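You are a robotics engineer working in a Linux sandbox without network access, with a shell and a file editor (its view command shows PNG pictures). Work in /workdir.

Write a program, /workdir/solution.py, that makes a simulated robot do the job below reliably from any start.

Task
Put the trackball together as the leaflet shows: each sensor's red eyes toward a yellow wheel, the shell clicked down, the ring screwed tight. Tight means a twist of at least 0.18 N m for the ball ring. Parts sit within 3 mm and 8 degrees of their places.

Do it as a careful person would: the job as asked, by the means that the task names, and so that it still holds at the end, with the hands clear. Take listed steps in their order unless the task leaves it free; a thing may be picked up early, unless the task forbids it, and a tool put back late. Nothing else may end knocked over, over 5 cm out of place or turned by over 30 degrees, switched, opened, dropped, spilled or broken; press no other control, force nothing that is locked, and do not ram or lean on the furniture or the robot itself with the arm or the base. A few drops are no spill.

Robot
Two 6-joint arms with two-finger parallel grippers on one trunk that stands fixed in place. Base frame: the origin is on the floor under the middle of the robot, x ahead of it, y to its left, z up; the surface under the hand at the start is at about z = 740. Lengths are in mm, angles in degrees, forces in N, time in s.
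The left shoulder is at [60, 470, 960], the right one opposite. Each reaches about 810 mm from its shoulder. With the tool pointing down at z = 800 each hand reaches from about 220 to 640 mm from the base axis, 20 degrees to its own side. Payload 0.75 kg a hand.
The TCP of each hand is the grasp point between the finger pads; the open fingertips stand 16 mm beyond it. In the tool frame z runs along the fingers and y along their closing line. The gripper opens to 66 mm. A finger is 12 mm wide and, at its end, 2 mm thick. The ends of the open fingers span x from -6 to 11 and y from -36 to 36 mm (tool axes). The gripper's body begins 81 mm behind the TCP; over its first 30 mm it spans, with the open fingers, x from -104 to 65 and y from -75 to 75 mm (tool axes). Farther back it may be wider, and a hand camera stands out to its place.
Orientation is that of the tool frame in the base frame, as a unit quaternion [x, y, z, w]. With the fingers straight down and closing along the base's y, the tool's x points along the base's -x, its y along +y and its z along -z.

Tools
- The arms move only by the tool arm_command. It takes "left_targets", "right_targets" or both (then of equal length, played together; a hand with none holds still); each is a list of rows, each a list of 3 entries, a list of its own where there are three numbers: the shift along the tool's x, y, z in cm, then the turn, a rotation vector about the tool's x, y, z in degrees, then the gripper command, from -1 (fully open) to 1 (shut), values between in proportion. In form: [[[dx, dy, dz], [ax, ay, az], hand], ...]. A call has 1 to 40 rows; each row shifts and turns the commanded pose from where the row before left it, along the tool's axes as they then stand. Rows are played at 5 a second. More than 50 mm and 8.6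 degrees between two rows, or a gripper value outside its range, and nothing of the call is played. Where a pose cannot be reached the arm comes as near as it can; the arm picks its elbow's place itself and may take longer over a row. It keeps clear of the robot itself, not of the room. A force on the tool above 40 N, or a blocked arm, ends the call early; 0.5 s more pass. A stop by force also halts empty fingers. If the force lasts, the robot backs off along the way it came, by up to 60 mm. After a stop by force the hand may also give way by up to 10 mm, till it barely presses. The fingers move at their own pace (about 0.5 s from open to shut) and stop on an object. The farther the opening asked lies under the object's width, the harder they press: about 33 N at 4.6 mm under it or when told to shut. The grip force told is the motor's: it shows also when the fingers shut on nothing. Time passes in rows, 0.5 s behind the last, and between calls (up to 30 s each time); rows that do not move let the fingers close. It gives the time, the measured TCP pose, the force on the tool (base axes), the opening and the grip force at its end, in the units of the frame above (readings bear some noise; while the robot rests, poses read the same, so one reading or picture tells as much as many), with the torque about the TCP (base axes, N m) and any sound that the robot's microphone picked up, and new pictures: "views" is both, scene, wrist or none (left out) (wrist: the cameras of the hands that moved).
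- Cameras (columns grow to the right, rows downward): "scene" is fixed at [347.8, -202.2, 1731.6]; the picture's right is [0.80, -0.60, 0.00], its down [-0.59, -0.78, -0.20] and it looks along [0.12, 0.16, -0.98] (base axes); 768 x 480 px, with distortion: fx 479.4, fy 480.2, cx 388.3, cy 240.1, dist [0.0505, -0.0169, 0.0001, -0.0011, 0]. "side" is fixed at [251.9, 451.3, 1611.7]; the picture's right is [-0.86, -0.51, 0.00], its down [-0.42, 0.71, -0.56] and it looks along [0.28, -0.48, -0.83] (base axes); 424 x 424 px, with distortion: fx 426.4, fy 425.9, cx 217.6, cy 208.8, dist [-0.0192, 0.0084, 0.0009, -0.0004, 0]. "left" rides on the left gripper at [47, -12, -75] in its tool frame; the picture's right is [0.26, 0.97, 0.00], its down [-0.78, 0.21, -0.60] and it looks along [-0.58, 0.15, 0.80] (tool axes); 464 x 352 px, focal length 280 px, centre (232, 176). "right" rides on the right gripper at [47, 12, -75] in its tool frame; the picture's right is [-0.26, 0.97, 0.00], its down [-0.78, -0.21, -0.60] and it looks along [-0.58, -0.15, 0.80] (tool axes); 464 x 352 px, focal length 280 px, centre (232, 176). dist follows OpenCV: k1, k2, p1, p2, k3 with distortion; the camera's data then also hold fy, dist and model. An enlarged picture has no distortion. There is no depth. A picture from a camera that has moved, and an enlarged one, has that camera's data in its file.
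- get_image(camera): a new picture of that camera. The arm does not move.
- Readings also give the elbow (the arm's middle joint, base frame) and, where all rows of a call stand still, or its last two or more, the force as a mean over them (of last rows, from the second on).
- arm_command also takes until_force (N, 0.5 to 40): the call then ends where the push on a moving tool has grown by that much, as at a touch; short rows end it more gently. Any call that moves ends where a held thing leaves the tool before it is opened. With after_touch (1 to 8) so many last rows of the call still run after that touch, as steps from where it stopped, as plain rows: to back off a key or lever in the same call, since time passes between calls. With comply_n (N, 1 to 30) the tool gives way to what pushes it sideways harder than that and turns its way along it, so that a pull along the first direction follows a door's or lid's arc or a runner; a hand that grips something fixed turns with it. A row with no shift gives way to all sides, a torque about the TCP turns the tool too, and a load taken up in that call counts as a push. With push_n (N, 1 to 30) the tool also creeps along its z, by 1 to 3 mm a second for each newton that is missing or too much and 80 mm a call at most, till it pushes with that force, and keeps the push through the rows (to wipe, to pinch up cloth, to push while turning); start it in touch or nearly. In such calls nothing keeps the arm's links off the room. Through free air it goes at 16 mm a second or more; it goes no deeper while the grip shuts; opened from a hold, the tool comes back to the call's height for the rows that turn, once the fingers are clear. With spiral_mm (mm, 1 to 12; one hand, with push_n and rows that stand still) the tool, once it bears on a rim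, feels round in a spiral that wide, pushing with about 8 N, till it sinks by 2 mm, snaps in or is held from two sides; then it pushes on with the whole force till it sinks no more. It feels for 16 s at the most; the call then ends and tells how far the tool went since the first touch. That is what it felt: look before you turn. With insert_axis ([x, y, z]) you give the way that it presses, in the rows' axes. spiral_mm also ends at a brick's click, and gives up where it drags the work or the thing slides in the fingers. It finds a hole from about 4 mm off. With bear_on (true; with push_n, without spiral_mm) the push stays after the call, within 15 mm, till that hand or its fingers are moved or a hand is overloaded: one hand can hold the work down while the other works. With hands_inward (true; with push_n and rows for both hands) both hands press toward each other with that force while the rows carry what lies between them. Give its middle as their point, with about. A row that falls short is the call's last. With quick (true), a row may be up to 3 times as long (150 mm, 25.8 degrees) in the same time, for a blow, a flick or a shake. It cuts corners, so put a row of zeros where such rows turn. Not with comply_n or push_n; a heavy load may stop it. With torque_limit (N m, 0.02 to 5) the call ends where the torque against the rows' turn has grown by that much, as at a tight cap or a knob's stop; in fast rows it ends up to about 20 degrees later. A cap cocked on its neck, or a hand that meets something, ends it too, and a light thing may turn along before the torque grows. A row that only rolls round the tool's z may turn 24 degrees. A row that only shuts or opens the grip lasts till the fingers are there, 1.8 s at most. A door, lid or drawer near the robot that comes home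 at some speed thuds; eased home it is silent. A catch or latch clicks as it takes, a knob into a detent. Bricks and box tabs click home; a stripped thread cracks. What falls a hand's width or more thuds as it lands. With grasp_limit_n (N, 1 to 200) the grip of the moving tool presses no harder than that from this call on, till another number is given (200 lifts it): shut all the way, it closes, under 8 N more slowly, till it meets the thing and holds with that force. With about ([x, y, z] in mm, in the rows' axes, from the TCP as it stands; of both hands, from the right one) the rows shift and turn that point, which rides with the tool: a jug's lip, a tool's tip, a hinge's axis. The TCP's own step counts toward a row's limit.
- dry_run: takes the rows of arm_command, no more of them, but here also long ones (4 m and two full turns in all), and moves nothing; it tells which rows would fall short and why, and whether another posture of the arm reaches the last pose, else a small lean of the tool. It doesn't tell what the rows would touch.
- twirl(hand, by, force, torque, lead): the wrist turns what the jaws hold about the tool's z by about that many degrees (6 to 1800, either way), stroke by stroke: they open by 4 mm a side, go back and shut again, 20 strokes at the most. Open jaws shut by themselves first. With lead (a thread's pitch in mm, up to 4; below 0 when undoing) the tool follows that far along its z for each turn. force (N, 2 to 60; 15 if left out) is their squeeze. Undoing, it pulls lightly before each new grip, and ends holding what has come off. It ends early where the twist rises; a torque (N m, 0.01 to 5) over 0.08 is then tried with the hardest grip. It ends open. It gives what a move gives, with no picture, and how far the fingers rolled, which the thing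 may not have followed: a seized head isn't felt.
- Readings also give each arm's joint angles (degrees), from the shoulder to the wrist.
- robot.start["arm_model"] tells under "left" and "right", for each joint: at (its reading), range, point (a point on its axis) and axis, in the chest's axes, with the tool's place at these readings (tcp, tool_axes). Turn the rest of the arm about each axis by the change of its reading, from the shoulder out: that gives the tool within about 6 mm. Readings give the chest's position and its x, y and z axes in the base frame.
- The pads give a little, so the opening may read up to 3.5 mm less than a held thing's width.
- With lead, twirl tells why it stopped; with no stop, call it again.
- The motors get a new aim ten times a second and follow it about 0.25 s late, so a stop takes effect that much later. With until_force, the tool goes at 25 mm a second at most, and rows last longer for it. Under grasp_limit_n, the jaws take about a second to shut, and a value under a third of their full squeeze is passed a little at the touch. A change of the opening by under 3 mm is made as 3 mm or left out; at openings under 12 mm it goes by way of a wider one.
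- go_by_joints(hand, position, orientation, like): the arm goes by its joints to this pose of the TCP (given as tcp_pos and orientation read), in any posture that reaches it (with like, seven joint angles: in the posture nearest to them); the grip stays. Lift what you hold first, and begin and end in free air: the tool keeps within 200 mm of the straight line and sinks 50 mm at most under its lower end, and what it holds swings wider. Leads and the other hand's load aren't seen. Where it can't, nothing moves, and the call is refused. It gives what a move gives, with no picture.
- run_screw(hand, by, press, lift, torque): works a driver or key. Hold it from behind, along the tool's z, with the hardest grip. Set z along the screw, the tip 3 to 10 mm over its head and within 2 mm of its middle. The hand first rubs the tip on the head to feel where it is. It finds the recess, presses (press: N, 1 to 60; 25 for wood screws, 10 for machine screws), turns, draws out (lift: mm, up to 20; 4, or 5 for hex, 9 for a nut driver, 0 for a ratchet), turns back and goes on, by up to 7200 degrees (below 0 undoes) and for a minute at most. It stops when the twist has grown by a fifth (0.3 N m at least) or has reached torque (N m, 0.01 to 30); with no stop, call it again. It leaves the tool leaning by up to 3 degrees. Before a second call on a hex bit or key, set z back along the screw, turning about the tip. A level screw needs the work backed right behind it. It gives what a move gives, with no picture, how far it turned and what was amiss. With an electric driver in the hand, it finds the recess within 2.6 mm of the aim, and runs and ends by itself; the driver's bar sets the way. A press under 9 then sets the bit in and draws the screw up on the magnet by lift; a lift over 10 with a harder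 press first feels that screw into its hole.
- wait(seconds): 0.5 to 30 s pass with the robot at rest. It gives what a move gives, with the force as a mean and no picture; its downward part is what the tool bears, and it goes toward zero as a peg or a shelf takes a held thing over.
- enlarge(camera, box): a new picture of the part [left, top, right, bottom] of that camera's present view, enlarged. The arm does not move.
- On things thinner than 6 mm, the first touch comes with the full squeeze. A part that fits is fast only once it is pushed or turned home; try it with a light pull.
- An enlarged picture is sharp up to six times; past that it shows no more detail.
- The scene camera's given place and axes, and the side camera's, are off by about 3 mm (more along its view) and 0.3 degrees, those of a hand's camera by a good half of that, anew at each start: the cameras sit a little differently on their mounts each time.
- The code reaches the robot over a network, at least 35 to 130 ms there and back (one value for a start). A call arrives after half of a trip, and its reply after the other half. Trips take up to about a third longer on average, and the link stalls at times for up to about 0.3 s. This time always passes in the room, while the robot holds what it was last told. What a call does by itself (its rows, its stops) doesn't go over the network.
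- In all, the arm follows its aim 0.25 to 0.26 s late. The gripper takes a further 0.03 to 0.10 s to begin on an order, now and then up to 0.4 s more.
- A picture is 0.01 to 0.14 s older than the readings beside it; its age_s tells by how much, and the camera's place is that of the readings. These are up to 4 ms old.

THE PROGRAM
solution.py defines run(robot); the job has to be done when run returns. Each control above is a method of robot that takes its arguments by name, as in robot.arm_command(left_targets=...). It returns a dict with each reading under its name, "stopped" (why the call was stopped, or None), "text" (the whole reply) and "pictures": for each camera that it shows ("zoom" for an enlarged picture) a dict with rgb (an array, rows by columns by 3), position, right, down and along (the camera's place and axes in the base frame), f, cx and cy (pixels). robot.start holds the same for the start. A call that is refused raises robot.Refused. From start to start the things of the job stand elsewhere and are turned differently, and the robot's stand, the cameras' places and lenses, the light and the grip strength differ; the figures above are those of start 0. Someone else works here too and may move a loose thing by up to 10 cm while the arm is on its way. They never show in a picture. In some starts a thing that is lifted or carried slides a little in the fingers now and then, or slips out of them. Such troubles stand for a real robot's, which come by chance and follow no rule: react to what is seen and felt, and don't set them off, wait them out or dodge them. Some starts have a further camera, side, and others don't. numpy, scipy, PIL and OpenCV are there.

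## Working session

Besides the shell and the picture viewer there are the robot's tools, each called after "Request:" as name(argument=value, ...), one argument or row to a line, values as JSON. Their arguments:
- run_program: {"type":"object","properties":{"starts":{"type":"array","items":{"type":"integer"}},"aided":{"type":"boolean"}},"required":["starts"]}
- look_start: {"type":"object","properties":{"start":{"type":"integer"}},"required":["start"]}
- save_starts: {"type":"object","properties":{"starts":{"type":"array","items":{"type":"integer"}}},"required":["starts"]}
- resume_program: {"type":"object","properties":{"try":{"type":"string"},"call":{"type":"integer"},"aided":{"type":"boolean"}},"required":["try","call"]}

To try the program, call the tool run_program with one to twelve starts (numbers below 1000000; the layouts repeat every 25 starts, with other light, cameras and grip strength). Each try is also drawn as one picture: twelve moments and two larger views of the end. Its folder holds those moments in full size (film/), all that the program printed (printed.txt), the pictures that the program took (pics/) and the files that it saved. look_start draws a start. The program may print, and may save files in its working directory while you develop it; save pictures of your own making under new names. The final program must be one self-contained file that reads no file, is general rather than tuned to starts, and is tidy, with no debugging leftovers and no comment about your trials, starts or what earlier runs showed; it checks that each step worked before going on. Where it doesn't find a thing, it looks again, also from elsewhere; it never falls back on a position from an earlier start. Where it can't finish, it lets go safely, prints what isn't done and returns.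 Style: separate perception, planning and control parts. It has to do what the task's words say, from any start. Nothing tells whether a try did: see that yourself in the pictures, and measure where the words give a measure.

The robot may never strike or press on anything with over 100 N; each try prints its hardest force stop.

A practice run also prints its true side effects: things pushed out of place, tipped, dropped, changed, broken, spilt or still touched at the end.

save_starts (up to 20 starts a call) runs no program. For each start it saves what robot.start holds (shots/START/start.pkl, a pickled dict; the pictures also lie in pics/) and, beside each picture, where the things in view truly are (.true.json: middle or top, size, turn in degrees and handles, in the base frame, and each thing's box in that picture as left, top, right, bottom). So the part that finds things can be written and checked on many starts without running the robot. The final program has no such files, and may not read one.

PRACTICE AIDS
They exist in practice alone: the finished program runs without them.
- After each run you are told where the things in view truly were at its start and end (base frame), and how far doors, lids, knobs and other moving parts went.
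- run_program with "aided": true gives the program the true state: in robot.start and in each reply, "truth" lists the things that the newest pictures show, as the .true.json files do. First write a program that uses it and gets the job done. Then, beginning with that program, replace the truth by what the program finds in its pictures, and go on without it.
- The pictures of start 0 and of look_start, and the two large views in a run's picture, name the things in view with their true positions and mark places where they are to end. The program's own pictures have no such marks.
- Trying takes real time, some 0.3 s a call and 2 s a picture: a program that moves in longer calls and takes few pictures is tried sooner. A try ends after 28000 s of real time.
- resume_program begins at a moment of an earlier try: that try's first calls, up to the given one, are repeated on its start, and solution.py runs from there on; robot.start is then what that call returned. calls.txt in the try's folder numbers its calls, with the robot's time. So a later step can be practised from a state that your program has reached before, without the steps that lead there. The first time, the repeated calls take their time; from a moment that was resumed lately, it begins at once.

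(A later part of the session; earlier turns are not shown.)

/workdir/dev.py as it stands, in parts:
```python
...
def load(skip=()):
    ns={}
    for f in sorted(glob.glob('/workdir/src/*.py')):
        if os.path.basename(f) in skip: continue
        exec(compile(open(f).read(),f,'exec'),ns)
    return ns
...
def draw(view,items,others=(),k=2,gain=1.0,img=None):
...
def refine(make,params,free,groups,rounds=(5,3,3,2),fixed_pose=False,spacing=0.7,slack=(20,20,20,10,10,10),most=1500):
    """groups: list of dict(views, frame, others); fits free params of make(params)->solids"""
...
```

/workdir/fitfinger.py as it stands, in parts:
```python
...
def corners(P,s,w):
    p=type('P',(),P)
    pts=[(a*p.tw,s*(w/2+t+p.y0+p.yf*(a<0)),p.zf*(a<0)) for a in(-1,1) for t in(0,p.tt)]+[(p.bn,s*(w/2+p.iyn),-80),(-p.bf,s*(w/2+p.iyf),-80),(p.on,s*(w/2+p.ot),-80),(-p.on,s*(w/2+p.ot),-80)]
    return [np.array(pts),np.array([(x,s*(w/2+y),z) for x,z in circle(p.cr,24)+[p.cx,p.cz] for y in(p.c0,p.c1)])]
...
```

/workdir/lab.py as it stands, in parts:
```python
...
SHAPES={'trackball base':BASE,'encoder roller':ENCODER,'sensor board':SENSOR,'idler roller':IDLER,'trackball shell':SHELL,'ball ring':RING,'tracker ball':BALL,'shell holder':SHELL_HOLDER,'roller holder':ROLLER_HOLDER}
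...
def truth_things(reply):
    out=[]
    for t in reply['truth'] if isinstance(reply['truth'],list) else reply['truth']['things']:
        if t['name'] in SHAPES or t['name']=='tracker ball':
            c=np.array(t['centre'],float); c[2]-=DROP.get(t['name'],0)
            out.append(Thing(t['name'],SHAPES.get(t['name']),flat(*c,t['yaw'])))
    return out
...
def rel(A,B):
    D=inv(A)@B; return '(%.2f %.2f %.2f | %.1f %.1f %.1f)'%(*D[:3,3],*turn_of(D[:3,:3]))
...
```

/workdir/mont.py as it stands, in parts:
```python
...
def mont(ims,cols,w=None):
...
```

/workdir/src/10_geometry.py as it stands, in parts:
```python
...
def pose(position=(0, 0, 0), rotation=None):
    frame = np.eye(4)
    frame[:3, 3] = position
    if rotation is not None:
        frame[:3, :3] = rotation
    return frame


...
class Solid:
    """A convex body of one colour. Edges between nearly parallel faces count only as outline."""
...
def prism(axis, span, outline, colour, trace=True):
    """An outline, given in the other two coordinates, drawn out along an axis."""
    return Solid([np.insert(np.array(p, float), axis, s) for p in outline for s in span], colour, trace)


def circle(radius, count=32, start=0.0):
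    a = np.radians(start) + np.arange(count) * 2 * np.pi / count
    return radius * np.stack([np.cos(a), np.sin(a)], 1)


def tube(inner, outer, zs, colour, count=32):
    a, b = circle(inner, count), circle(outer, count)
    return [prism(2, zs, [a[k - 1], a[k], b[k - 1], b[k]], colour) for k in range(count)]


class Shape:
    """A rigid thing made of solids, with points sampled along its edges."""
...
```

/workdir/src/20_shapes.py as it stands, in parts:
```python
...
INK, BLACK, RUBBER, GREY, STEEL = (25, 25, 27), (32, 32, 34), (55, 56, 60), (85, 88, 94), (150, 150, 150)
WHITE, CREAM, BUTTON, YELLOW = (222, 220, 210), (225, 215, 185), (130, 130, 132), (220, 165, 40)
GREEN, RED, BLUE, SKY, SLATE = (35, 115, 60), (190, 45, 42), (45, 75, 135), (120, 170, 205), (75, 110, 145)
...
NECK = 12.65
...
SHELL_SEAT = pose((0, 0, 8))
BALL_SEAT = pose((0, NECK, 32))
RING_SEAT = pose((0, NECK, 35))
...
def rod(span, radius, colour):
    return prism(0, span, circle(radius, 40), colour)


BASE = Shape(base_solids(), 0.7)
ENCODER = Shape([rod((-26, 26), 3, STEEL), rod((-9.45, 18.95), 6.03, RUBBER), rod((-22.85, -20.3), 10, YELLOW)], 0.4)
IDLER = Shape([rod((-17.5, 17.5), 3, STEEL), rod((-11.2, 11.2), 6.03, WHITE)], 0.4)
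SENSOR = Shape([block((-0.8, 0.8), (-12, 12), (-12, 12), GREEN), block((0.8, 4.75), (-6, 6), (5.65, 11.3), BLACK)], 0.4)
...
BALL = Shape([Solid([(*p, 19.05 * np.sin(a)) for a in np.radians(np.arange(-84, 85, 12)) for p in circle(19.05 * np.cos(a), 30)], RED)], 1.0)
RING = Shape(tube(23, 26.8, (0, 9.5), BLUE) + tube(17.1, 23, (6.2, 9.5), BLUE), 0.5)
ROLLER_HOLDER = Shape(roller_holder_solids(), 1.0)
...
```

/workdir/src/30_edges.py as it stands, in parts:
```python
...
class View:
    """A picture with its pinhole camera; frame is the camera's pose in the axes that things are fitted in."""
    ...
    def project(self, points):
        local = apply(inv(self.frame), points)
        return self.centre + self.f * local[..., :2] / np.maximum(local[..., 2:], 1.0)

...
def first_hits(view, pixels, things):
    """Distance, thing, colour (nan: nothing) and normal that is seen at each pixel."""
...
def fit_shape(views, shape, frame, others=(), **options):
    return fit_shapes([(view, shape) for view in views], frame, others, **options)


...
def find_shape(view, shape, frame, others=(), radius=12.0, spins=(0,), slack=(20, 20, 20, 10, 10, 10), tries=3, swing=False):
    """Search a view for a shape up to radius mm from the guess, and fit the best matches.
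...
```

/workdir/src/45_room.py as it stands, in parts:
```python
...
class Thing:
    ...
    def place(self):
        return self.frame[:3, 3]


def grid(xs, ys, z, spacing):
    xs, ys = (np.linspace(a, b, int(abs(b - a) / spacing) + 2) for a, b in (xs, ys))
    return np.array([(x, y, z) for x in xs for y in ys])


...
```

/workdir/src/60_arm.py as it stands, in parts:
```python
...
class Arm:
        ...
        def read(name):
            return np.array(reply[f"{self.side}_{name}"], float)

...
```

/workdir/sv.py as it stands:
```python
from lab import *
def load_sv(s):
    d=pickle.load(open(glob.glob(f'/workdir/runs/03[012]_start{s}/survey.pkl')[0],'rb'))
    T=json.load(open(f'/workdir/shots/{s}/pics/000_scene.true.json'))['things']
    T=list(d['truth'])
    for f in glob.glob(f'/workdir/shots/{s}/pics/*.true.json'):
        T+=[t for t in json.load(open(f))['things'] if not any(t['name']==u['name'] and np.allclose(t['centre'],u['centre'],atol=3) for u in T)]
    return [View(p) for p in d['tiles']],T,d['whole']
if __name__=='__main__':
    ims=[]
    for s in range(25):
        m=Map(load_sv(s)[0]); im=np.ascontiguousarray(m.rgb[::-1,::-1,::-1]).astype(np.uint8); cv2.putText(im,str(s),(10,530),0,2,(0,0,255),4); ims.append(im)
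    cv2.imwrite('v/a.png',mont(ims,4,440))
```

View /workdir/v/a.png

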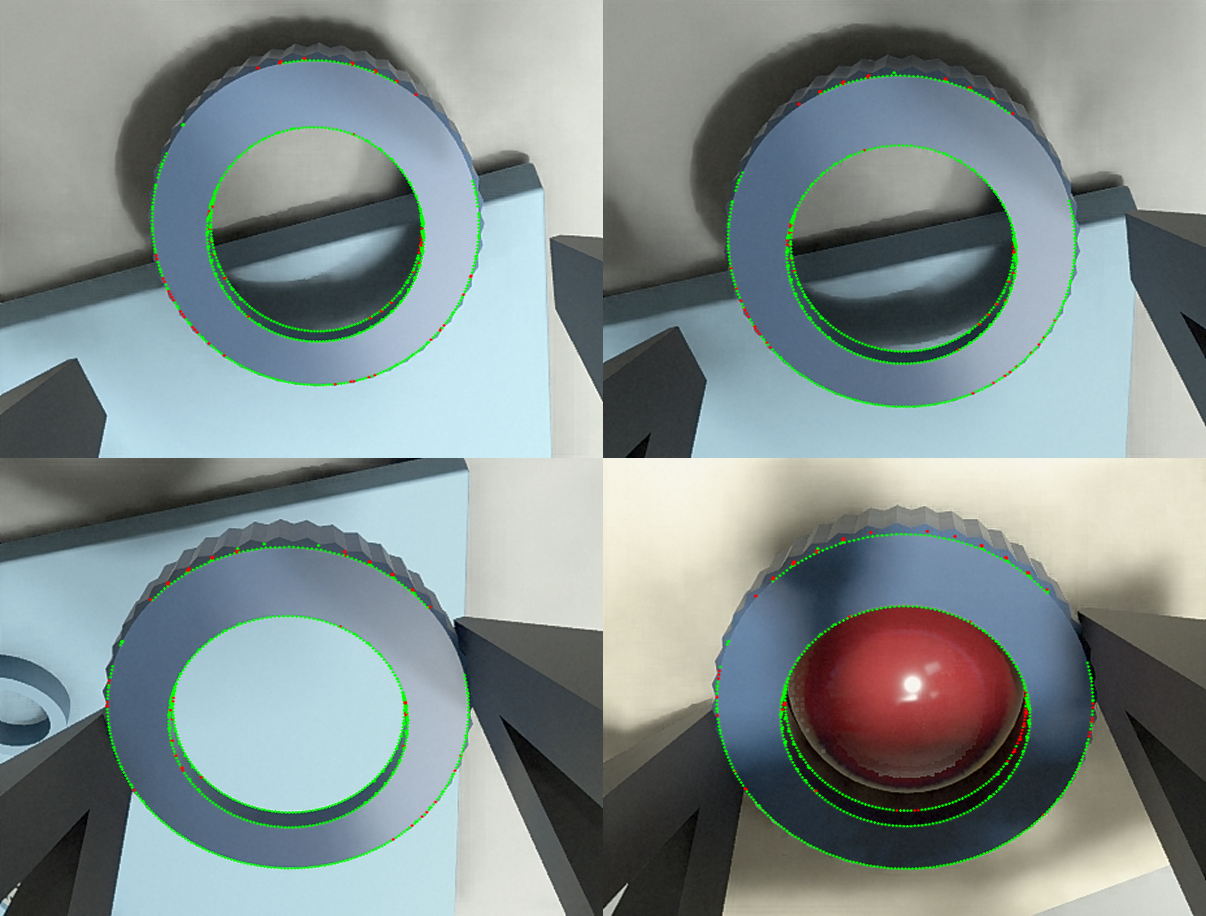

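```bash
cd /workdir; python - <<'EOF'
import re
p='src/10_geometry.py'; s=open(p).read()
s=s.replace('''def tube(inner, outer, zs, colour, count=32):
    a, b = circle(inner, count), circle(outer, count)
    return [prism(2, zs, [a[k - 1], a[k], b[k - 1], b[k]], colour) for k in range(count)]''','''def tube(inner, outer, zs, colour, count=32, trace=True):
    a, b = circle(inner, count), circle(outer, count)
    return [prism(2, zs, [a[k - 1], a[k], b[k - 1], b[k]], colour, trace) for k in range(count)]''')
open(p,'w').write(s)
p='src/20_shapes.py'; s=open(p).read()
s=s.replace("RING = Shape(tube(23, 26.8, (0, 9.5), BLUE) + tube(17.1, 23, (6.2, 9.5), BLUE), 0.5)","RING = Shape(tube(17.33, 26, (6, 10), BLUE, 48) + tube(23, 26.6, (0, 8.3), BLUE, 24, False), 0.5)")
s=s.replace("BALL_SEAT = pose((0, NECK, 32))","BALL_SEAT = pose((0, NECK, 31))")
open(p,'w').write(s)
EOF
ls runs/024_start20/*.pkl | xargs -n1 basename | tr '\n' ' '; ls runs/025_start20/*.pkl runs/026_start20/*.pkl| xargs -n1 basename | tr '\n' ' '; grep -E "end|b3|hold|==" runs/024_start20/printed.txt runs/026_start20/printed.txt | cut -c1-200
```

```text
dbg_01_base.pkl dbg_02_base.pkl dbg_03_base.pkl dbg_04_enc1.pkl dbg_05_enc2.pkl dbg_06_ench.pkl dbg_07_encb1.pkl dbg_08_ench2.pkl dbg_09_encb2.pkl dbg_10_ench3.pkl dbg_11_encb3.pkl dbg_12_encend.pkl dbg_13_enc1.pkl dbg_14_enc2.pkl dbg_15_ench.pkl dbg_16_encb1.pkl dbg_17_ench2.pkl dbg_18_encb2.pkl dbg_19_ench3.pkl dbg_20_encb3.pkl dbg_21_encend.pkl dbg_22_idl1.pkl dbg_23_idl2.pkl dbg_24_idlh.pkl dbg_25_idlb1.pkl dbg_26_idlh2.pkl dbg_27_idlb2.pkl dbg_28_idlh3.pkl dbg_29_idlb3.pkl dbg_30_idlend.pkl dbg_31_sen1.pkl dbg_32_sen2.pkl dbg_33_senh.pkl dbg_34_senb1.pkl dbg_35_senh2.pkl dbg_36_senb2.pkl dbg_37_senh3.pkl dbg_38_senb3.pkl dbg_39_senend.pkl dbg_01_base.pkl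 dbg_02_base.pkl dbg_03_base.pkl dbg_04_enc1.pkl dbg_05_enc2.pkl dbg_06_ench.pkl dbg_07_encb1.pkl dbg_08_ench2.pkl dbg_09_encb2.pkl dbg_10_ench3.pkl dbg_11_encb3.pkl dbg_12_encend.pkl dbg_13_enc1.pkl dbg_14_enc2.pkl dbg_15_ench.pkl dbg_16_encb1.pkl dbg_17_ench2.pkl dbg_18_encb2.pkl dbg_19_ench3.pkl dbg_20_encb3.pkl dbg_21_encend.pkl dbg_22_sen1.pkl dbg_23_sen2.pkl dbg_24_senh.pkl dbg_25_senb1.pkl dbg_26_senh2.pkl dbg_27_senb2.pkl dbg_28_senh3.pkl dbg_29_senb3.pkl dbg_30_senend.pkl dbg_31_sen1.pkl dbg_32_sen2.pkl dbg_33_senh.pkl dbg_34_senb1.pkl dbg_35_senh2.pkl dbg_36_senb2.pkl dbg_37_senh3.pkl dbg_38_senb3.pkl dbg_39_senend.pkl dbg_01_idl1.pkl dbg_02_idl2.pkl dbg_03_idlh.pkl dbg_04_idlb1.pkl dbg_05_idlh2.pkl dbg_06_idlb2.pkl dbg_07_idlh3.pkl dbg_08_idlb3.pkl dbg_09_idlend.pkl dbg_10_rb1.pkl dbg_11_rb2.pkl dbg_12_sh1.pkl dbg_13_sh2.pkl dbg_14_sh3.pkl dbg_15_shh.pkl dbg_16_shh2.pkl dbg_17_side1.pkl runs/024_start20/printed.txt:== encoder roller cost 0.0 [ 2.5 25.   6.  25. ]
runs/024_start20/printed.txt: hold (-0.33 0.33 0.02 | -1.0 -0.2 0.0)
runs/024_start20/printed.txt:encb3 0.76 (-0.00 0.04 0.04 | 0.2 -0.0 0.1) [335.1 29.3 740.1 | 0.0 -0.1 yaw -168.2] [-0.69  0.39 -0.63 -0.06  2.15  0.68]
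runs/024_start20/printed.txt:encend 0.77 328 (0.10 0.47 -1.85 | -2.2 0.4 -0.1) sd [0.07 0.06 0.27]
runs/024_start20/printed.txt:== encoder roller cost 0.0 [ 2.5 25.   6.  25. ]
runs/024_start20/printed.txt: hold (-0.70 0.41 0.15 | 0.7 -0.0 -0.3)
runs/024_start20/printed.txt:encb3 0.79 (-0.19 -0.34 0.52 | -0.2 0.2 0.0) [338.7 27.0 740.3 | -0.0 -0.1 yaw -168.5] [-0.68  0.37 -0.64 -0.54  1.79  0.68]
runs/024_start20/printed.txt:encend 0.75 317 (0.33 0.64 -2.49 | -4.1 -0.1 0.3) sd [0.07 0.08 0.31]
runs/024_start20/printed.txt:== idler roller cost 0.0 [11.5 25.   3.8 25. ]
runs/024_start20/printed.txt: hold (-1.53 0.22 -4.01 | 0.9 6.7 0.8)
runs/024_start20/printed.txt:idlb3 0.77 (0.00 0.03 0.38 | -0.0 0.3 0.1) [336.2 31.2 740.1 | -0.2 0.0 yaw -168.2] [-0.67  0.37 -0.58 -0.55  2.04  0.75]
runs/024_start20/printed.txt:idlend 0.89 163 (-1.08 0.12 -0.12 | 1.3 0.9 -0.4) sd [0.3  0.12 0.56]
runs/024_start20/printed.txt:== sensor board cost 0.0 [23.  25.   5.1 25. ]
runs/024_start20/printed.txt: hold (-0.17 0.66 0.31 | 2.4 1.3 1.4)
runs/024_start20/printed.txt:senb3 0.72 (-0.53 -0.05 0.10 | -0.1 -0.0 0.1) [338.9 27.0 740.1 | -0.2 -0.1 yaw -168.6] [-0.69  0.33 -0.61 -0.84  1.83  0.67]
runs/024_start20/printed.txt:senend 0.88 236 (0.21 0.07 -0.37 | 0.3 3.4 -0.2) sd [0.05 0.12 0.23]
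runs/026_start20/printed.txt:== idler cost 4.0 [ 1.5 25.   3.7 25. ]
runs/026_start20/printed.txt: hold (0.70 0.08 -0.89 | -0.7 5.2 0.3)
runs/026_start20/printed.txt:idlb3 0.81 (-0.18 -0.32 0.27 | 0.1 0.2 -0.1) [301.3 29.0 740.0 | -0.3 0.0 yaw -168.5] [-0.66  0.35 -0.5  -0.49  2.05  0.88]
runs/026_start20/printed.txt:idlend 0.92 166 (-1.09 0.10 -0.28 | 0.6 0.6 -0.1) sd [0.33 0.13 0.61]
runs/026_start20/printed.txt:hold (0.06 1.44 0.25 | 0.4 0.2 -0.1) [ 0.3  0.7 -4.1]
runs/026_start20/printed.txt:    R.lean(R.hand,-F*Z); print('  F',F,rel(base.frame@SHELL_SEAT,R.hand@hold),R.force)
runs/026_start20/printed.txt:    self.play([blend(self.aim, aim, min(1.0, (k + 1) / rows)) for k in range(rows + 1)])
```

```bash
cd /workdir; cat > fr.py <<'EOF'
from lab import *
def ld(f):
    pic,fr,fs=pickle.load(open(f,'rb')); return View(pic,fr),fs[0]
def D(r,n): return glob.glob(f'runs/{r}_start20/dbg_{n:02d}_*.pkl')[0]
def groups(specs):
    G=[]
    for r,n,seat in specs:
        v1,F1=ld(D(r,n)); v2,F2=ld(D(r,n+1)); G.append(dict(views=[v2],frame=F2,F0=F2))
        v,F=ld(D(r,n+4)); G.append(dict(views=[v],frame=F,F0=F))
        vb,B=ld(D(r,n+7)); v,F=ld(D(r,n+8)); G.append(dict(views=[v],frame=B@seat,F0=B@seat,others=[(BASE,B)],slack=(5,.001,.001,.001,.001,.001) if 0 else (.001,)*6))
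    return G
def make(P): return [rod((-P['L'],P['L']),P['ra'],STEEL),rod((P['x0'],P['x1']),P['r'],RUBBER),rod((P['w0'],P['w1']),P['rw'],YELLOW)]
G=groups([('024',4,ENCODER_SEATS[0]),('024',13,ENCODER_SEATS[1]),('025',4,ENCODER_SEATS[0]),('025',13,ENCODER_SEATS[1])])
P=dict(L=26,ra=3,x0=-9.45,x1=18.95,r=6.03,w0=-22.85,w1=-20.3,rw=10)
P=refine(make,P,list(P),G,rounds=(8,5,4,3,2),spacing=.4)
sh=Shape(make(P),0.4)
for g in G:
    f=fit_shape(g['views'],sh,g['frame'],g.get('others',())); print(rel(g['F0'],g['frame']),rel(g['frame'],f.frame),f.score)
cv2.imwrite('v/a.png',mont([draw(g['views'][0],[(sh,g['frame'])],g.get('others',()),k=1.1,gain=1.5) for g in G[:6]],3))
EOF
python fr.py
```

```text
reach 8 inl 0.622
reach 5 inl 0.63
reach 4 inl 0.635
reach 3 inl 0.631
reach 2 inl 0.625
L=25.55(0.02), ra=3.05(0.01), x0=-9.16(0.02), x1=18.49(0.03), r=6.01(0.01), w0=-22.76(0.01), w1=-20.26(0.02), rw=10.06(0.02)
(-0.23 -0.24 0.92 | -0.2 -0.2 -0.1) (0.02 0.02 -0.08 | 0.2 -0.2 -0.0) 0.8027750247770069
(-0.23 -0.14 0.86 | 1.5 -0.2 0.2) (0.01 -0.00 -0.05 | -0.2 -0.1 -0.0) 0.8171828171828172
(-0.00 0.00 -0.00 | -0.0 -0.0 -0.0) (-0.21 0.50 -0.80 | -0.4 0.3 -0.0) 0.8016336056009334
(-0.33 -0.11 1.20 | -5.8 -0.1 0.0) (0.06 0.05 -0.20 | -4.4 -0.2 -0.0) 0.8214990138067061
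(-0.22 -0.04 0.79 | -2.2 -0.2 0.1) (-0.04 -0.00 0.05 | 2.5 -0.0 -0.0) 0.7522299306243806
(-0.00 0.00 -0.00 | -0.0 -0.0 -0.0) (0.28 0.45 -1.48 | 2.3 -0.2 0.3) 0.7856301531213192
(-0.32 -0.22 1.21 | 2.5 0.1 -0.1) (0.04 0.02 -0.12 | 0.3 -0.2 0.0) 0.7988165680473372
(-0.19 -0.11 0.77 | -0.7 -0.1 0.3) (-0.01 0.00 -0.02 | 2.6 -0.1 -0.0) 0.8311688311688312
(0.00 0.00 0.00 | -0.0 0.0 -0.0) (0.56 0.35 -0.91 | 0.3 0.3 -0.1) 0.7082379862700229
(-0.32 -0.11 1.16 | -2.1 -0.1 -0.0) (0.05 0.02 -0.16 | 0.4 -0.2 0.0) 0.8175542406311637
(-0.18 -0.09 0.73 | -1.0 -0.3 0.0) (0.01 0.00 -0.02 | 2.7 -0.0 0.0) 0.7769002961500494
(-0.00 0.00 0.00 | -0.0 -0.0 -0.0) (0.24 0.55 -1.25 | 6.9 -0.1 0.4) 0.8122905027932961
```

View /workdir/v/a.png

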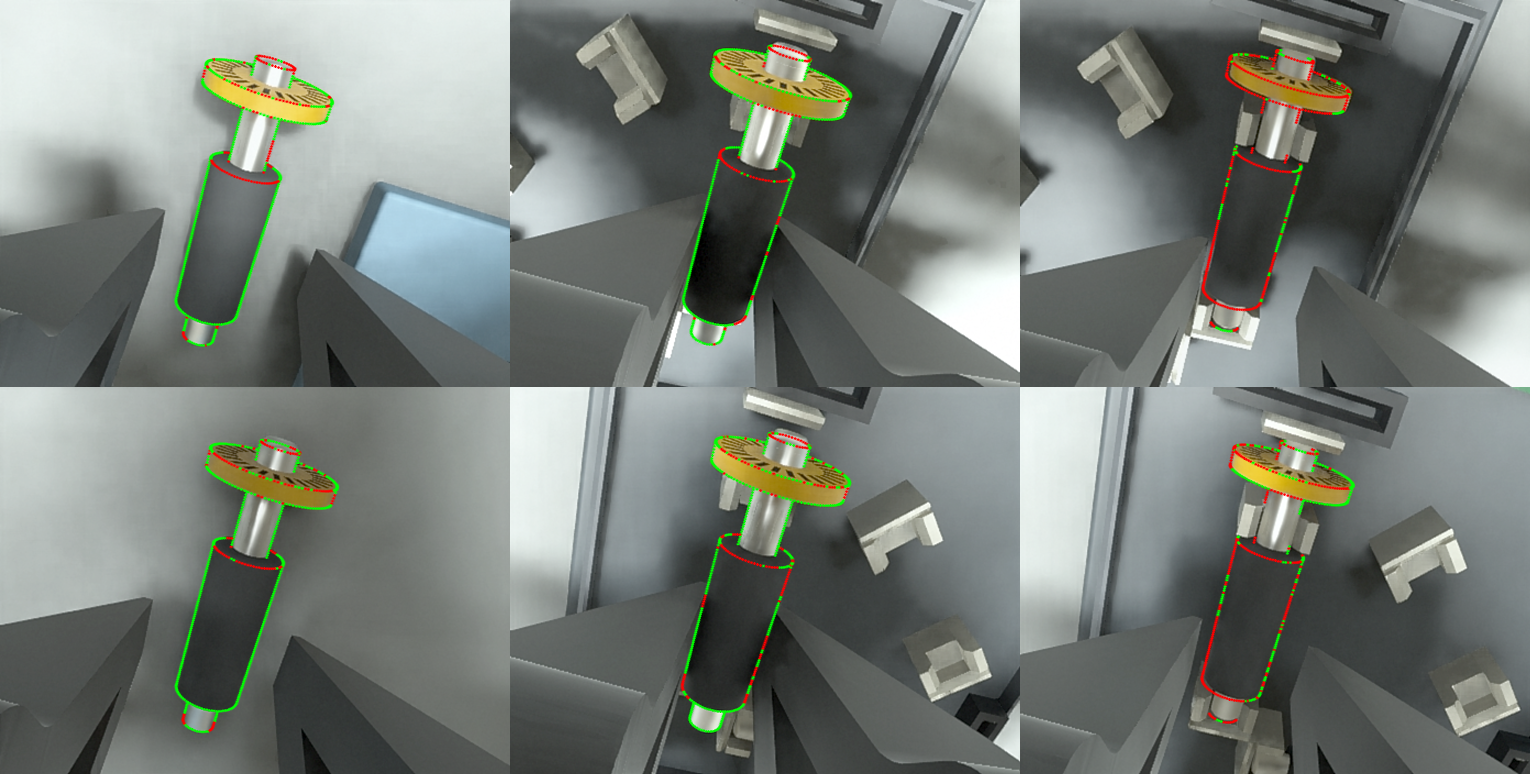

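```bash
cd /workdir; cat > fr.py <<'EOF'
from lab import *
def ld(f):
    pic,fr,fs=pickle.load(open(f,'rb')); return View(pic,fr),fs[0]
def D(r,n): return glob.glob(f'runs/{r}_start20/dbg_{n:02d}_*.pkl')[0]
def groups(specs):
    G=[]
    for r,n,seat in specs:
        v1,F1=ld(D(r,n)); v2,F2=ld(D(r,n+1)); G.append(dict(views=[v2],frame=F2,F0=F2))
        v,F=ld(D(r,n+4)); G.append(dict(views=[v],frame=F,F0=F))
        vb,B=ld(D(r,n+7)); v,F=ld(D(r,n+8)); G.append(dict(views=[v],frame=F,F0=B@seat,others=[(BASE,B)]))
    return G
def axle(L,c,r): return Solid([(s*x,*p) for s in SIDES for x,q in ((L,r-c),(L-c,r)) for p in circle(q,40)],STEEL)
def make(P): return [axle(P['L'],P['c'],P['ra']),rod((P['x0'],P['x1']),P['r'],RUBBER),rod((P['w0'],P['w1']),P['rw'],YELLOW)]
G=groups([('024',4,ENCODER_SEATS[0]),('024',13,ENCODER_SEATS[1]),('025',4,ENCODER_SEATS[0]),('025',13,ENCODER_SEATS[1])])
P=dict(L=26,c=.7,ra=3,x0=-9.2,x1=18.5,r=6.0,w0=-22.76,w1=-20.26,rw=10)
P=refine(make,P,['c','ra','x0','x1','r','w0','w1','rw'],G,rounds=(6,5,4,3,2),spacing=.4)
sh=Shape(make(P),0.4)
for g in G:
    f=fit_shape(g['views'],sh,g['frame'],g.get('others',())); print(rel(g['F0'],f.frame),f.score)
def make(P): return [axle(P['L'],P['c'],P['ra']),rod((-P['x'],P['x']),P['r'],WHITE)]
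G2=groups([('024',22,IDLER_SEAT),('026',1,IDLER_SEAT)])
P=dict(L=17.5,c=.7,ra=3,x=11.2,r=6.0)
P=refine(make,P,['c','L','ra','x'],G2,rounds=(6,5,4,3,2),spacing=.4)
sh2=Shape(make(P),0.4)
for g in G2:
    f=fit_shape(g['views'],sh2,g['frame'],g.get('others',())); print(rel(g['F0'],f.frame),f.score)
cv2.imwrite('v/a.png',mont([draw(g['views'][0],[(sh,g['frame'])],g.get('others',()),k=1.1,gain=1.5) for g in G[:3]]+[draw(g['views'][0],[(sh2,g['frame'])],g.get('others',()),k=1.1,gain=1.0) for g in G2[:3]],3))
EOF
python fr.py
```

```text
reach 6 inl 0.761
reach 5 inl 0.773
reach 4 inl 0.772
reach 3 inl 0.77
reach 2 inl 0.761
c=0.35(0.03), ra=3.07(0.01), x0=-9.08(0.03), x1=18.67(0.03), r=6.07(0.01), w0=-22.87(0.02), w1=-20.18(0.02), rw=10.16(0.02)
(0.01 -0.01 0.06 | 0.8 -0.8 -0.3) 0.7970065481758652
(0.03 -0.01 0.06 | 1.2 -0.6 0.1) 0.798670465337132
(0.03 0.59 -1.75 | -1.0 -0.5 -0.1) 0.8344671201814059
(0.00 0.00 0.08 | -11.9 -1.0 -0.1) 0.8289719626168224
(0.06 0.08 -0.05 | 1.4 -1.1 0.0) 0.773371104815864
(0.53 0.56 -2.42 | -3.9 -1.1 0.1) 0.8240740740740741
(-0.03 -0.02 0.21 | -1.6 -0.7 -0.3) 0.7806935332708529
(0.04 0.01 0.01 | 9.6 -0.7 0.2) 0.8113744075829384
(0.79 0.43 -1.78 | -0.2 -0.5 -0.2) 0.7559322033898305
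(-0.00 0.00 0.09 | -11.5 -1.0 -0.1) 0.816231343283582
(0.06 0.05 -0.05 | 1.5 -1.0 -0.0) 0.7835051546391752
(0.44 0.64 -2.09 | 34.0 -0.6 0.5) 0.8585746102449888
reach 6 inl 0.625
reach 5 inl 0.651
reach 4 inl 0.663
reach 3 inl 0.672
reach 2 inl 0.655
c=0.02(0.03), L=17.33(0.05), ra=3.02(0.03), x=11.03(0.03)
(-0.43 -0.06 1.02 | 18.9 -0.3 0.0) 0.7249240121580547
(-0.07 -0.05 0.04 | -47.1 -0.8 -0.6) 0.559375
(-0.88 0.19 0.25 | 19.4 -0.2 -0.6) 0.8457943925233645
(1.81 0.20 -2.44 | -9.7 -0.4 -0.0) 0.5580693815987934
(0.90 0.39 -1.85 | -86.1 -3.4 -3.4) 0.6211180124223602
(-0.73 0.29 0.08 | 21.0 -0.4 -0.2) 0.8787878787878788
```

View /workdir/v/a.png

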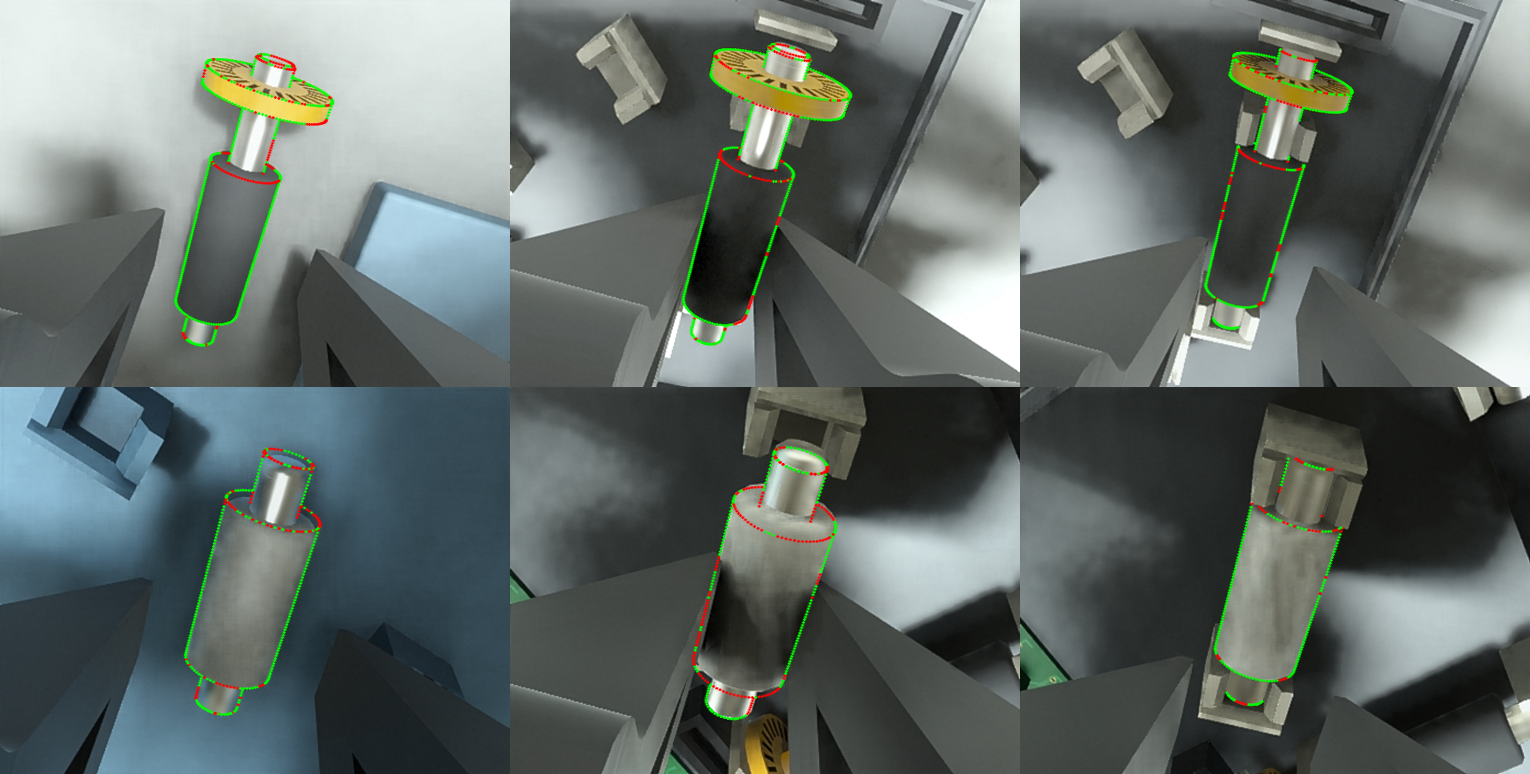

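```bash
cd /workdir; python - <<'EOF'
p='src/20_shapes.py'; s=open(p).read()
s=s.replace("ENCODER = Shape([rod((-26, 26), 3, STEEL), rod((-9.45, 18.95), 6.03, RUBBER), rod((-22.85, -20.3), 10, YELLOW)], 0.4)","ENCODER = Shape([rod((-25.55, 25.55), 3.02, STEEL), rod((-8.95, 18.4), 5.98, RUBBER), rod((-22.5, -19.9), 10, YELLOW)], 0.4)")
s=s.replace("IDLER = Shape([rod((-17.5, 17.5), 3, STEEL), rod((-11.2, 11.2), 6.03, WHITE)], 0.4)","IDLER = Shape([rod((-17.35, 17.35), 3.02, STEEL), rod((-11.05, 11.05), 6, WHITE)], 0.4)")
open(p,'w').write(s)
EOF
cat > st.py <<'EOF'
from sv import *
import collections
S=collections.defaultdict(list)
for s in range(25):
    V,T,W=load_sv(s); m=Map(V); pickle.dump((m.tones.astype(np.float16),m.seen),open(f'v/map{s}.pkl','wb'))
    print(s,' '.join('%s(%d,%d,%d|%d,%d)'%(t['name'].split()[0][:3]+t['name'].split()[1][0],*t['centre'],t['yaw'],t['tilt']) for t in T if t['name'] in('ball ring','trackball shell','idler roller','encoder roller') ), [t['name'] for t in T if t['name'] not in SHAPES])
EOF
python st.py
```

```text
0 encr(482,124,748|6,10) encr(488,211,758|-23,68) idlr(505,353,746|-20,56) tras(521,-172,766|-93,0) balr(491,-312,755|76,0) []
1 encr(515,258,763|-90,11) encr(373,187,748|88,13) idlr(375,277,746|96,0) tras(403,-99,765|-80,6) balr(384,-208,755|18,0) []
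2 encr(540,254,763|-93,11) encr(495,336,748|-159,170) idlr(475,248,756|146,0) tras(485,-136,766|-26,0) balr(485,-305,755|-141,0) []
3 encr(587,295,756|-114,11) encr(446,139,757|-174,7) idlr(566,122,749|-67,25) tras(490,-140,766|42,0) balr(425,-292,753|111,17) []
4 encr(550,197,758|80,34) encr(425,209,752|134,75) idlr(466,170,756|-27,11) tras(512,-209,766|-83,0) balr(497,-370,754|-161,21) []
5 encr(434,276,752|-159,28) encr(383,174,748|-38,170) idlr(525,234,756|18,11) tras(435,-166,766|91,7) balr(459,-274,755|-155,0) []
6 encr(572,207,758|75,13) encr(518,258,763|-90,11) idlr(422,199,749|152,24) tras(463,-180,766|48,0) balr(455,-319,755|32,0) ['trackball leaflet']
7 encr(582,232,758|88,38) encr(518,208,763|-90,11) idlr(440,75,751|65,30) tras(478,-202,766|152,0) balr(445,-354,753|-5,18) []
8 encr(535,211,763|-81,11) encr(489,204,763|-81,11) idlr(516,71,749|-118,94) tras(444,-191,765|47,6) balr(435,-367,751|-40,13) []
9 encr(515,314,752|142,25) encr(479,240,758|117,23) idlr(479,80,746|-174,101) tras(543,-152,766|-96,0) balr(495,-261,755|84,0) []
10 encr(564,258,758|23,79) encr(535,338,748|-164,167) idlr(492,207,756|-161,11) tras(514,-171,766|-96,0) balr(446,-317,755|-155,0) []
11 encr(548,133,748|179,10) encr(368,129,748|-58,112) idlr(494,107,746|59,126) tras(455,-131,766|4,0) balr(378,-276,753|-33,18) ['trackball leaflet']
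12 encr(541,384,748|-62,70) encr(404,250,748|-51,112) idlr(421,189,749|163,26) tras(499,-140,766|175,0) balr(430,-313,751|-108,13) []
13 encr(586,164,758|-78,9) encr(518,208,763|-90,11) idlr(406,183,746|77,146) tras(550,-208,766|-102,0) balr(440,-323,752|-89,16) []
14 encr(565,258,763|-90,11) encr(518,258,763|-90,11) idlr(439,164,756|-75,11) tras(463,-169,766|107,0) balr(439,-291,752|127,16) ['trackball leaflet']
15 encr(561,362,748|-25,79) encr(412,233,748|67,56) idlr(514,253,756|-37,0) tras(485,-164,766|-14,0) balr(483,-296,754|-13,21) []
16 encr(522,202,758|-4,23) encr(499,363,748|-25,68) idlr(431,282,756|-57,11) tras(470,-129,764|-55,6) balr(443,-288,753|-48,18) []
17 encr(565,279,748|97,13) encr(360,182,748|69,167) idlr(395,243,756|52,11) tras(399,-148,765|164,7) balr(415,-272,755|86,0) []
18 encr(427,199,758|-175,7) encr(607,140,748|102,34) idlr(440,247,763|-83,11) tras(477,-141,766|65,0) balr(455,-286,755|72,0) []
19 encr(453,281,748|-5,82) encr(505,143,758|-161,10) idlr(534,56,746|-27,169) tras(494,-179,766|76,0) balr(465,-348,755|-138,0) []
20 encr(469,116,748|-2,124) encr(552,396,748|-52,19) idlr(520,234,756|-75,0) tras(497,-147,766|-15,6) balr(454,-308,753|167,19) []
21 encr(565,258,763|-90,11) encr(518,258,763|-90,11) idlr(425,165,751|168,32) tras(525,-160,766|-89,0) balr(476,-310,755|42,0) []
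22 encr(515,258,763|-90,11) encr(449,280,758|-78,34) idlr(324,292,746|93,143) tras(402,-130,764|166,6) balr(381,-289,753|116,17) ['trackball leaflet']
23 encr(492,254,763|-92,11) encr(445,256,763|-92,11) idlr(416,114,746|13,169) tras(402,-120,764|-96,5) balr(400,-251,753|-114,18) []
24 encr(539,216,758|-40,11) encr(442,308,748|38,10) idlr(555,283,756|-23,11) tras(474,-133,766|79,6) balr(440,-276,755|170,0) []
```

```bash
cd /workdir; cat > st.py <<'EOF'
from sv import *
def show(t): return np.ascontiguousarray(np.clip(np.exp(t.astype(np.float32))*172-12,0,255).astype(np.uint8)[::-1,::-1,::-1])
if __name__=='__main__':
    ims=[show(pickle.load(open(f'v/map{s}.pkl','rb'))[0])[:,100:950] for s in (3,6,12,17,22,13)]
    cv2.imwrite('v/a.png',mont(ims,2,800))
EOF
python st.py
```

```text
(no output)
```

View /workdir/v/a.png

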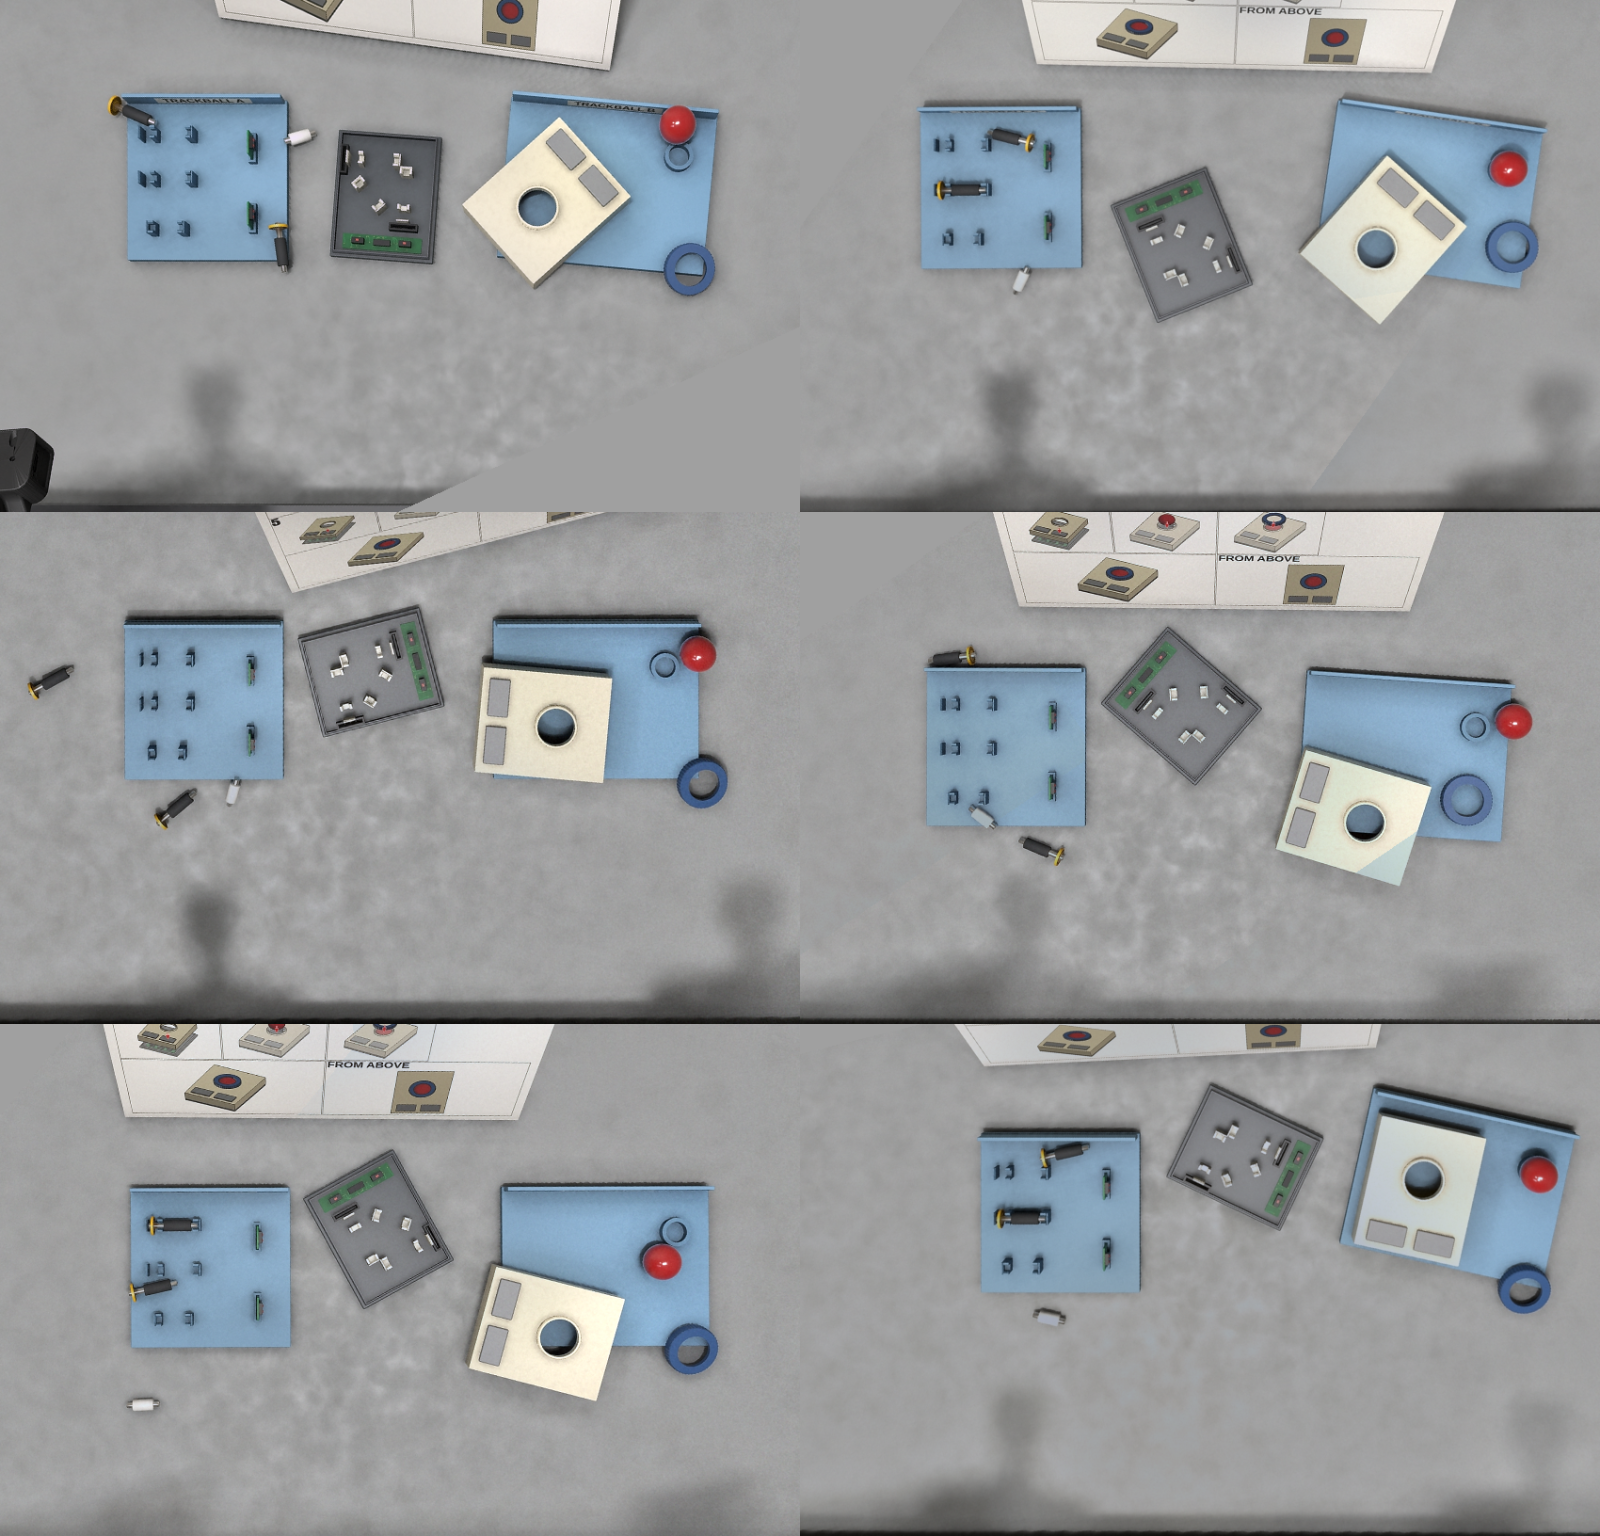

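```bash
cd /workdir; cat > st2.py <<'EOF'
from sv import *
import collections
S=collections.defaultdict(list)
names=dict(BLACK=BLACK,RUBBER=RUBBER,GREY=GREY,STEEL=STEEL,WHITE=WHITE,CREAM=CREAM,BUTTON=BUTTON,YELLOW=YELLOW,GREEN=GREEN,RED=RED,BLUE=BLUE,SKY=SKY)
for s in range(25):
    V,T,W=load_sv(s); tones,seen=pickle.load(open(f'v/map{s}.pkl','rb')); tones=tones.astype(np.float32)
    TT=truth_things(dict(truth=T))
    for t in TT:
        v=max(V,key=lambda v:np.minimum(v.project(t.place),v.size-v.project(t.place)).min())
        oth=[u.body for u in TT if u is not t] if 'holder' in t.name else ()
        f=find_shape(v,t.shape,t.frame,oth,radius=12,slack=(20,20,1,5,5,3))
        print(s,t.name,'%.2f'%f.score,np.round(f.frame[:3,3]-t.place),file=open('v/st2.txt','a'))
        pts=grid((-130,130),(-130,130),0,3.) if t.shape.corners.max()>40 else grid((-40,40),(-40,40),0,1.)
        pts=(pts+[*t.place[:2],752]).round(); pts=pts[(pts[:,0]<719)&(pts[:,1]>-519)]
        d,o,c,n=first_hits(v,v.project(pts),[(t.shape,f.frame)]+list(oth))
        for k,col in names.items():
            m=(o==0)&(np.abs(np.nan_to_num(c)-col).sum(1)<1)
            if m.sum()>8:
                x=tones[(pts[m,0]-176).astype(int),(pts[m,1]+520).astype(int)]
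                S[t.name,k].append(np.median(np.c_[x.mean(1),x[:,0]-x[:,2],x[:,1]-(x[:,0]+x[:,2])/2],0))
for k,v in S.items():
    v=np.array(v); print('%-18s %-7s'%k,len(v),' | '.join('%5.2f %5.2f %5.2f %5.2f %5.2f'%tuple(np.percentile(v[:,i],[0,10,50,90,100])) for i in range(3)))
EOF
rm -f v/st2.txt; time python st2.py; python - <<'EOF'
import collections,numpy as np,re
D=collections.defaultdict(list)
for l in open('/workdir/v/st2.txt'):
    m=re.match(r'(\d+) (.*) (\d\.\d\d) \[(.*)\]',l); D[m[2]].append([float(m[3])]+[float(x) for x in m[4].split()])
for k,v in D.items():
    v=np.array(v); print(k,np.percentile(v[:,0],[0,10,50,100]).round(2),np.percentile(np.hypot(v[:,1],v[:,2]),[50,90,100]).round(1))
EOF
```

```text
trackball base     BLACK   25 -1.23 -0.99 -0.83 -0.66 -0.63 | -0.05 -0.02 -0.02 -0.00  0.00 | -0.01 -0.01 -0.01 -0.00  0.00
trackball base     GREY    25 -0.52 -0.50 -0.40 -0.22 -0.17 | -0.07 -0.06 -0.05 -0.03 -0.03 | -0.01 -0.01 -0.01 -0.01 -0.01
trackball base     WHITE   25 -0.79 -0.10  0.09  0.16  0.19 | -0.01  0.03  0.05  0.07  0.08 |  0.00  0.01  0.01  0.02  0.02
trackball base     GREEN   25 -0.72 -0.68 -0.61 -0.47 -0.40 | -0.16 -0.15 -0.11 -0.08 -0.07 |  0.21  0.25  0.31  0.37  0.38
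encoder roller     RUBBER  50 -0.96 -0.94 -0.90 -0.85 -0.84 | -0.05 -0.04 -0.03 -0.02 -0.02 | -0.01 -0.01 -0.01 -0.00 -0.00
encoder roller     STEEL   50 -0.67 -0.59 -0.40 -0.30 -0.19 | -0.07 -0.03  0.02  0.06  0.08 | -0.00  0.00  0.01  0.01  0.03
encoder roller     YELLOW  50 -1.12 -0.96 -0.52 -0.22 -0.15 |  0.03  0.60  0.77  0.93  1.02 |  0.03  0.16  0.21  0.25  0.27
sensor board       BLACK   50 -1.32 -1.08 -0.84 -0.48 -0.36 | -0.43 -0.34 -0.06 -0.01  0.00 | -0.03 -0.02  0.01  0.25  0.34
sensor board       GREEN   50 -1.66 -1.16 -0.56 -0.29 -0.15 | -0.51 -0.43 -0.34 -0.27 -0.16 |  0.03  0.03  0.09  0.28  0.34
idler roller       STEEL   25 -0.44 -0.36 -0.31 -0.22 -0.20 | -0.16 -0.08  0.01  0.06  0.07 |  0.00  0.00  0.01  0.01  0.02
idler roller       WHITE   25  0.08  0.15  0.27  0.31  0.33 | -0.10 -0.05 -0.01  0.02  0.05 | -0.02 -0.01 -0.00  0.01  0.02
tracker ball       RED     25 -0.79 -0.71 -0.64 -0.62 -0.60 |  0.95  0.95  0.99  1.03  1.08 | -0.55 -0.54 -0.51 -0.50 -0.49
trackball shell    CREAM   25  0.22  0.27  0.33  0.36  0.39 | -0.01  0.06  0.13  0.14  0.15 |  0.01  0.03  0.03  0.03  0.04
trackball shell    BUTTON  25 -0.01 -0.01  0.01  0.04  0.08 | -0.02 -0.01 -0.01 -0.00 -0.00 | -0.01 -0.01 -0.00 -0.00 -0.00
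ball ring          BLUE    25 -0.56 -0.50 -0.38 -0.26 -0.21 | -0.70 -0.67 -0.61 -0.45 -0.41 | -0.05 -0.04 -0.03 -0.02 -0.02
shell holder       SKY     25 -0.10 -0.06 -0.03  0.02  0.04 | -0.38 -0.38 -0.36 -0.34 -0.33 |  0.02  0.03  0.03  0.04  0.04
roller holder      SKY     25 -0.03 -0.02 -0.01 -0.00  0.00 | -0.37 -0.36 -0.35 -0.32 -0.30 |  0.03  0.03  0.03  0.03  0.03
trackball base [0.6  0.65 0.73 0.77] [ 5.   7.  10.3]
encoder roller [0.54 0.67 0.8  0.87] [ 4.2  7.8 10.8]
sensor board [0.51 0.6  0.69 0.87] [ 6.1  9.5 11.2]
idler roller [0.59 0.68 0.81 0.94] [ 4.5  7.3 10.4]
tracker ball [0.5  0.6  0.84 0.96] [5.  7.9 8.5]
trackball shell [0.67 0.8  0.9  0.99] [4.5 7.1 9.2]
ball ring [0.45 0.6  0.83 0.92] [4.5 7.2 8.5]
shell holder [0.67 0.78 0.89 0.97] [5.7 7.5 8.9]
roller holder [0.54 0.57 0.69 0.83] [5.  7.9 9.8]
real	0m18.554s
user	0m31.804s
sys	0m0.168s
```

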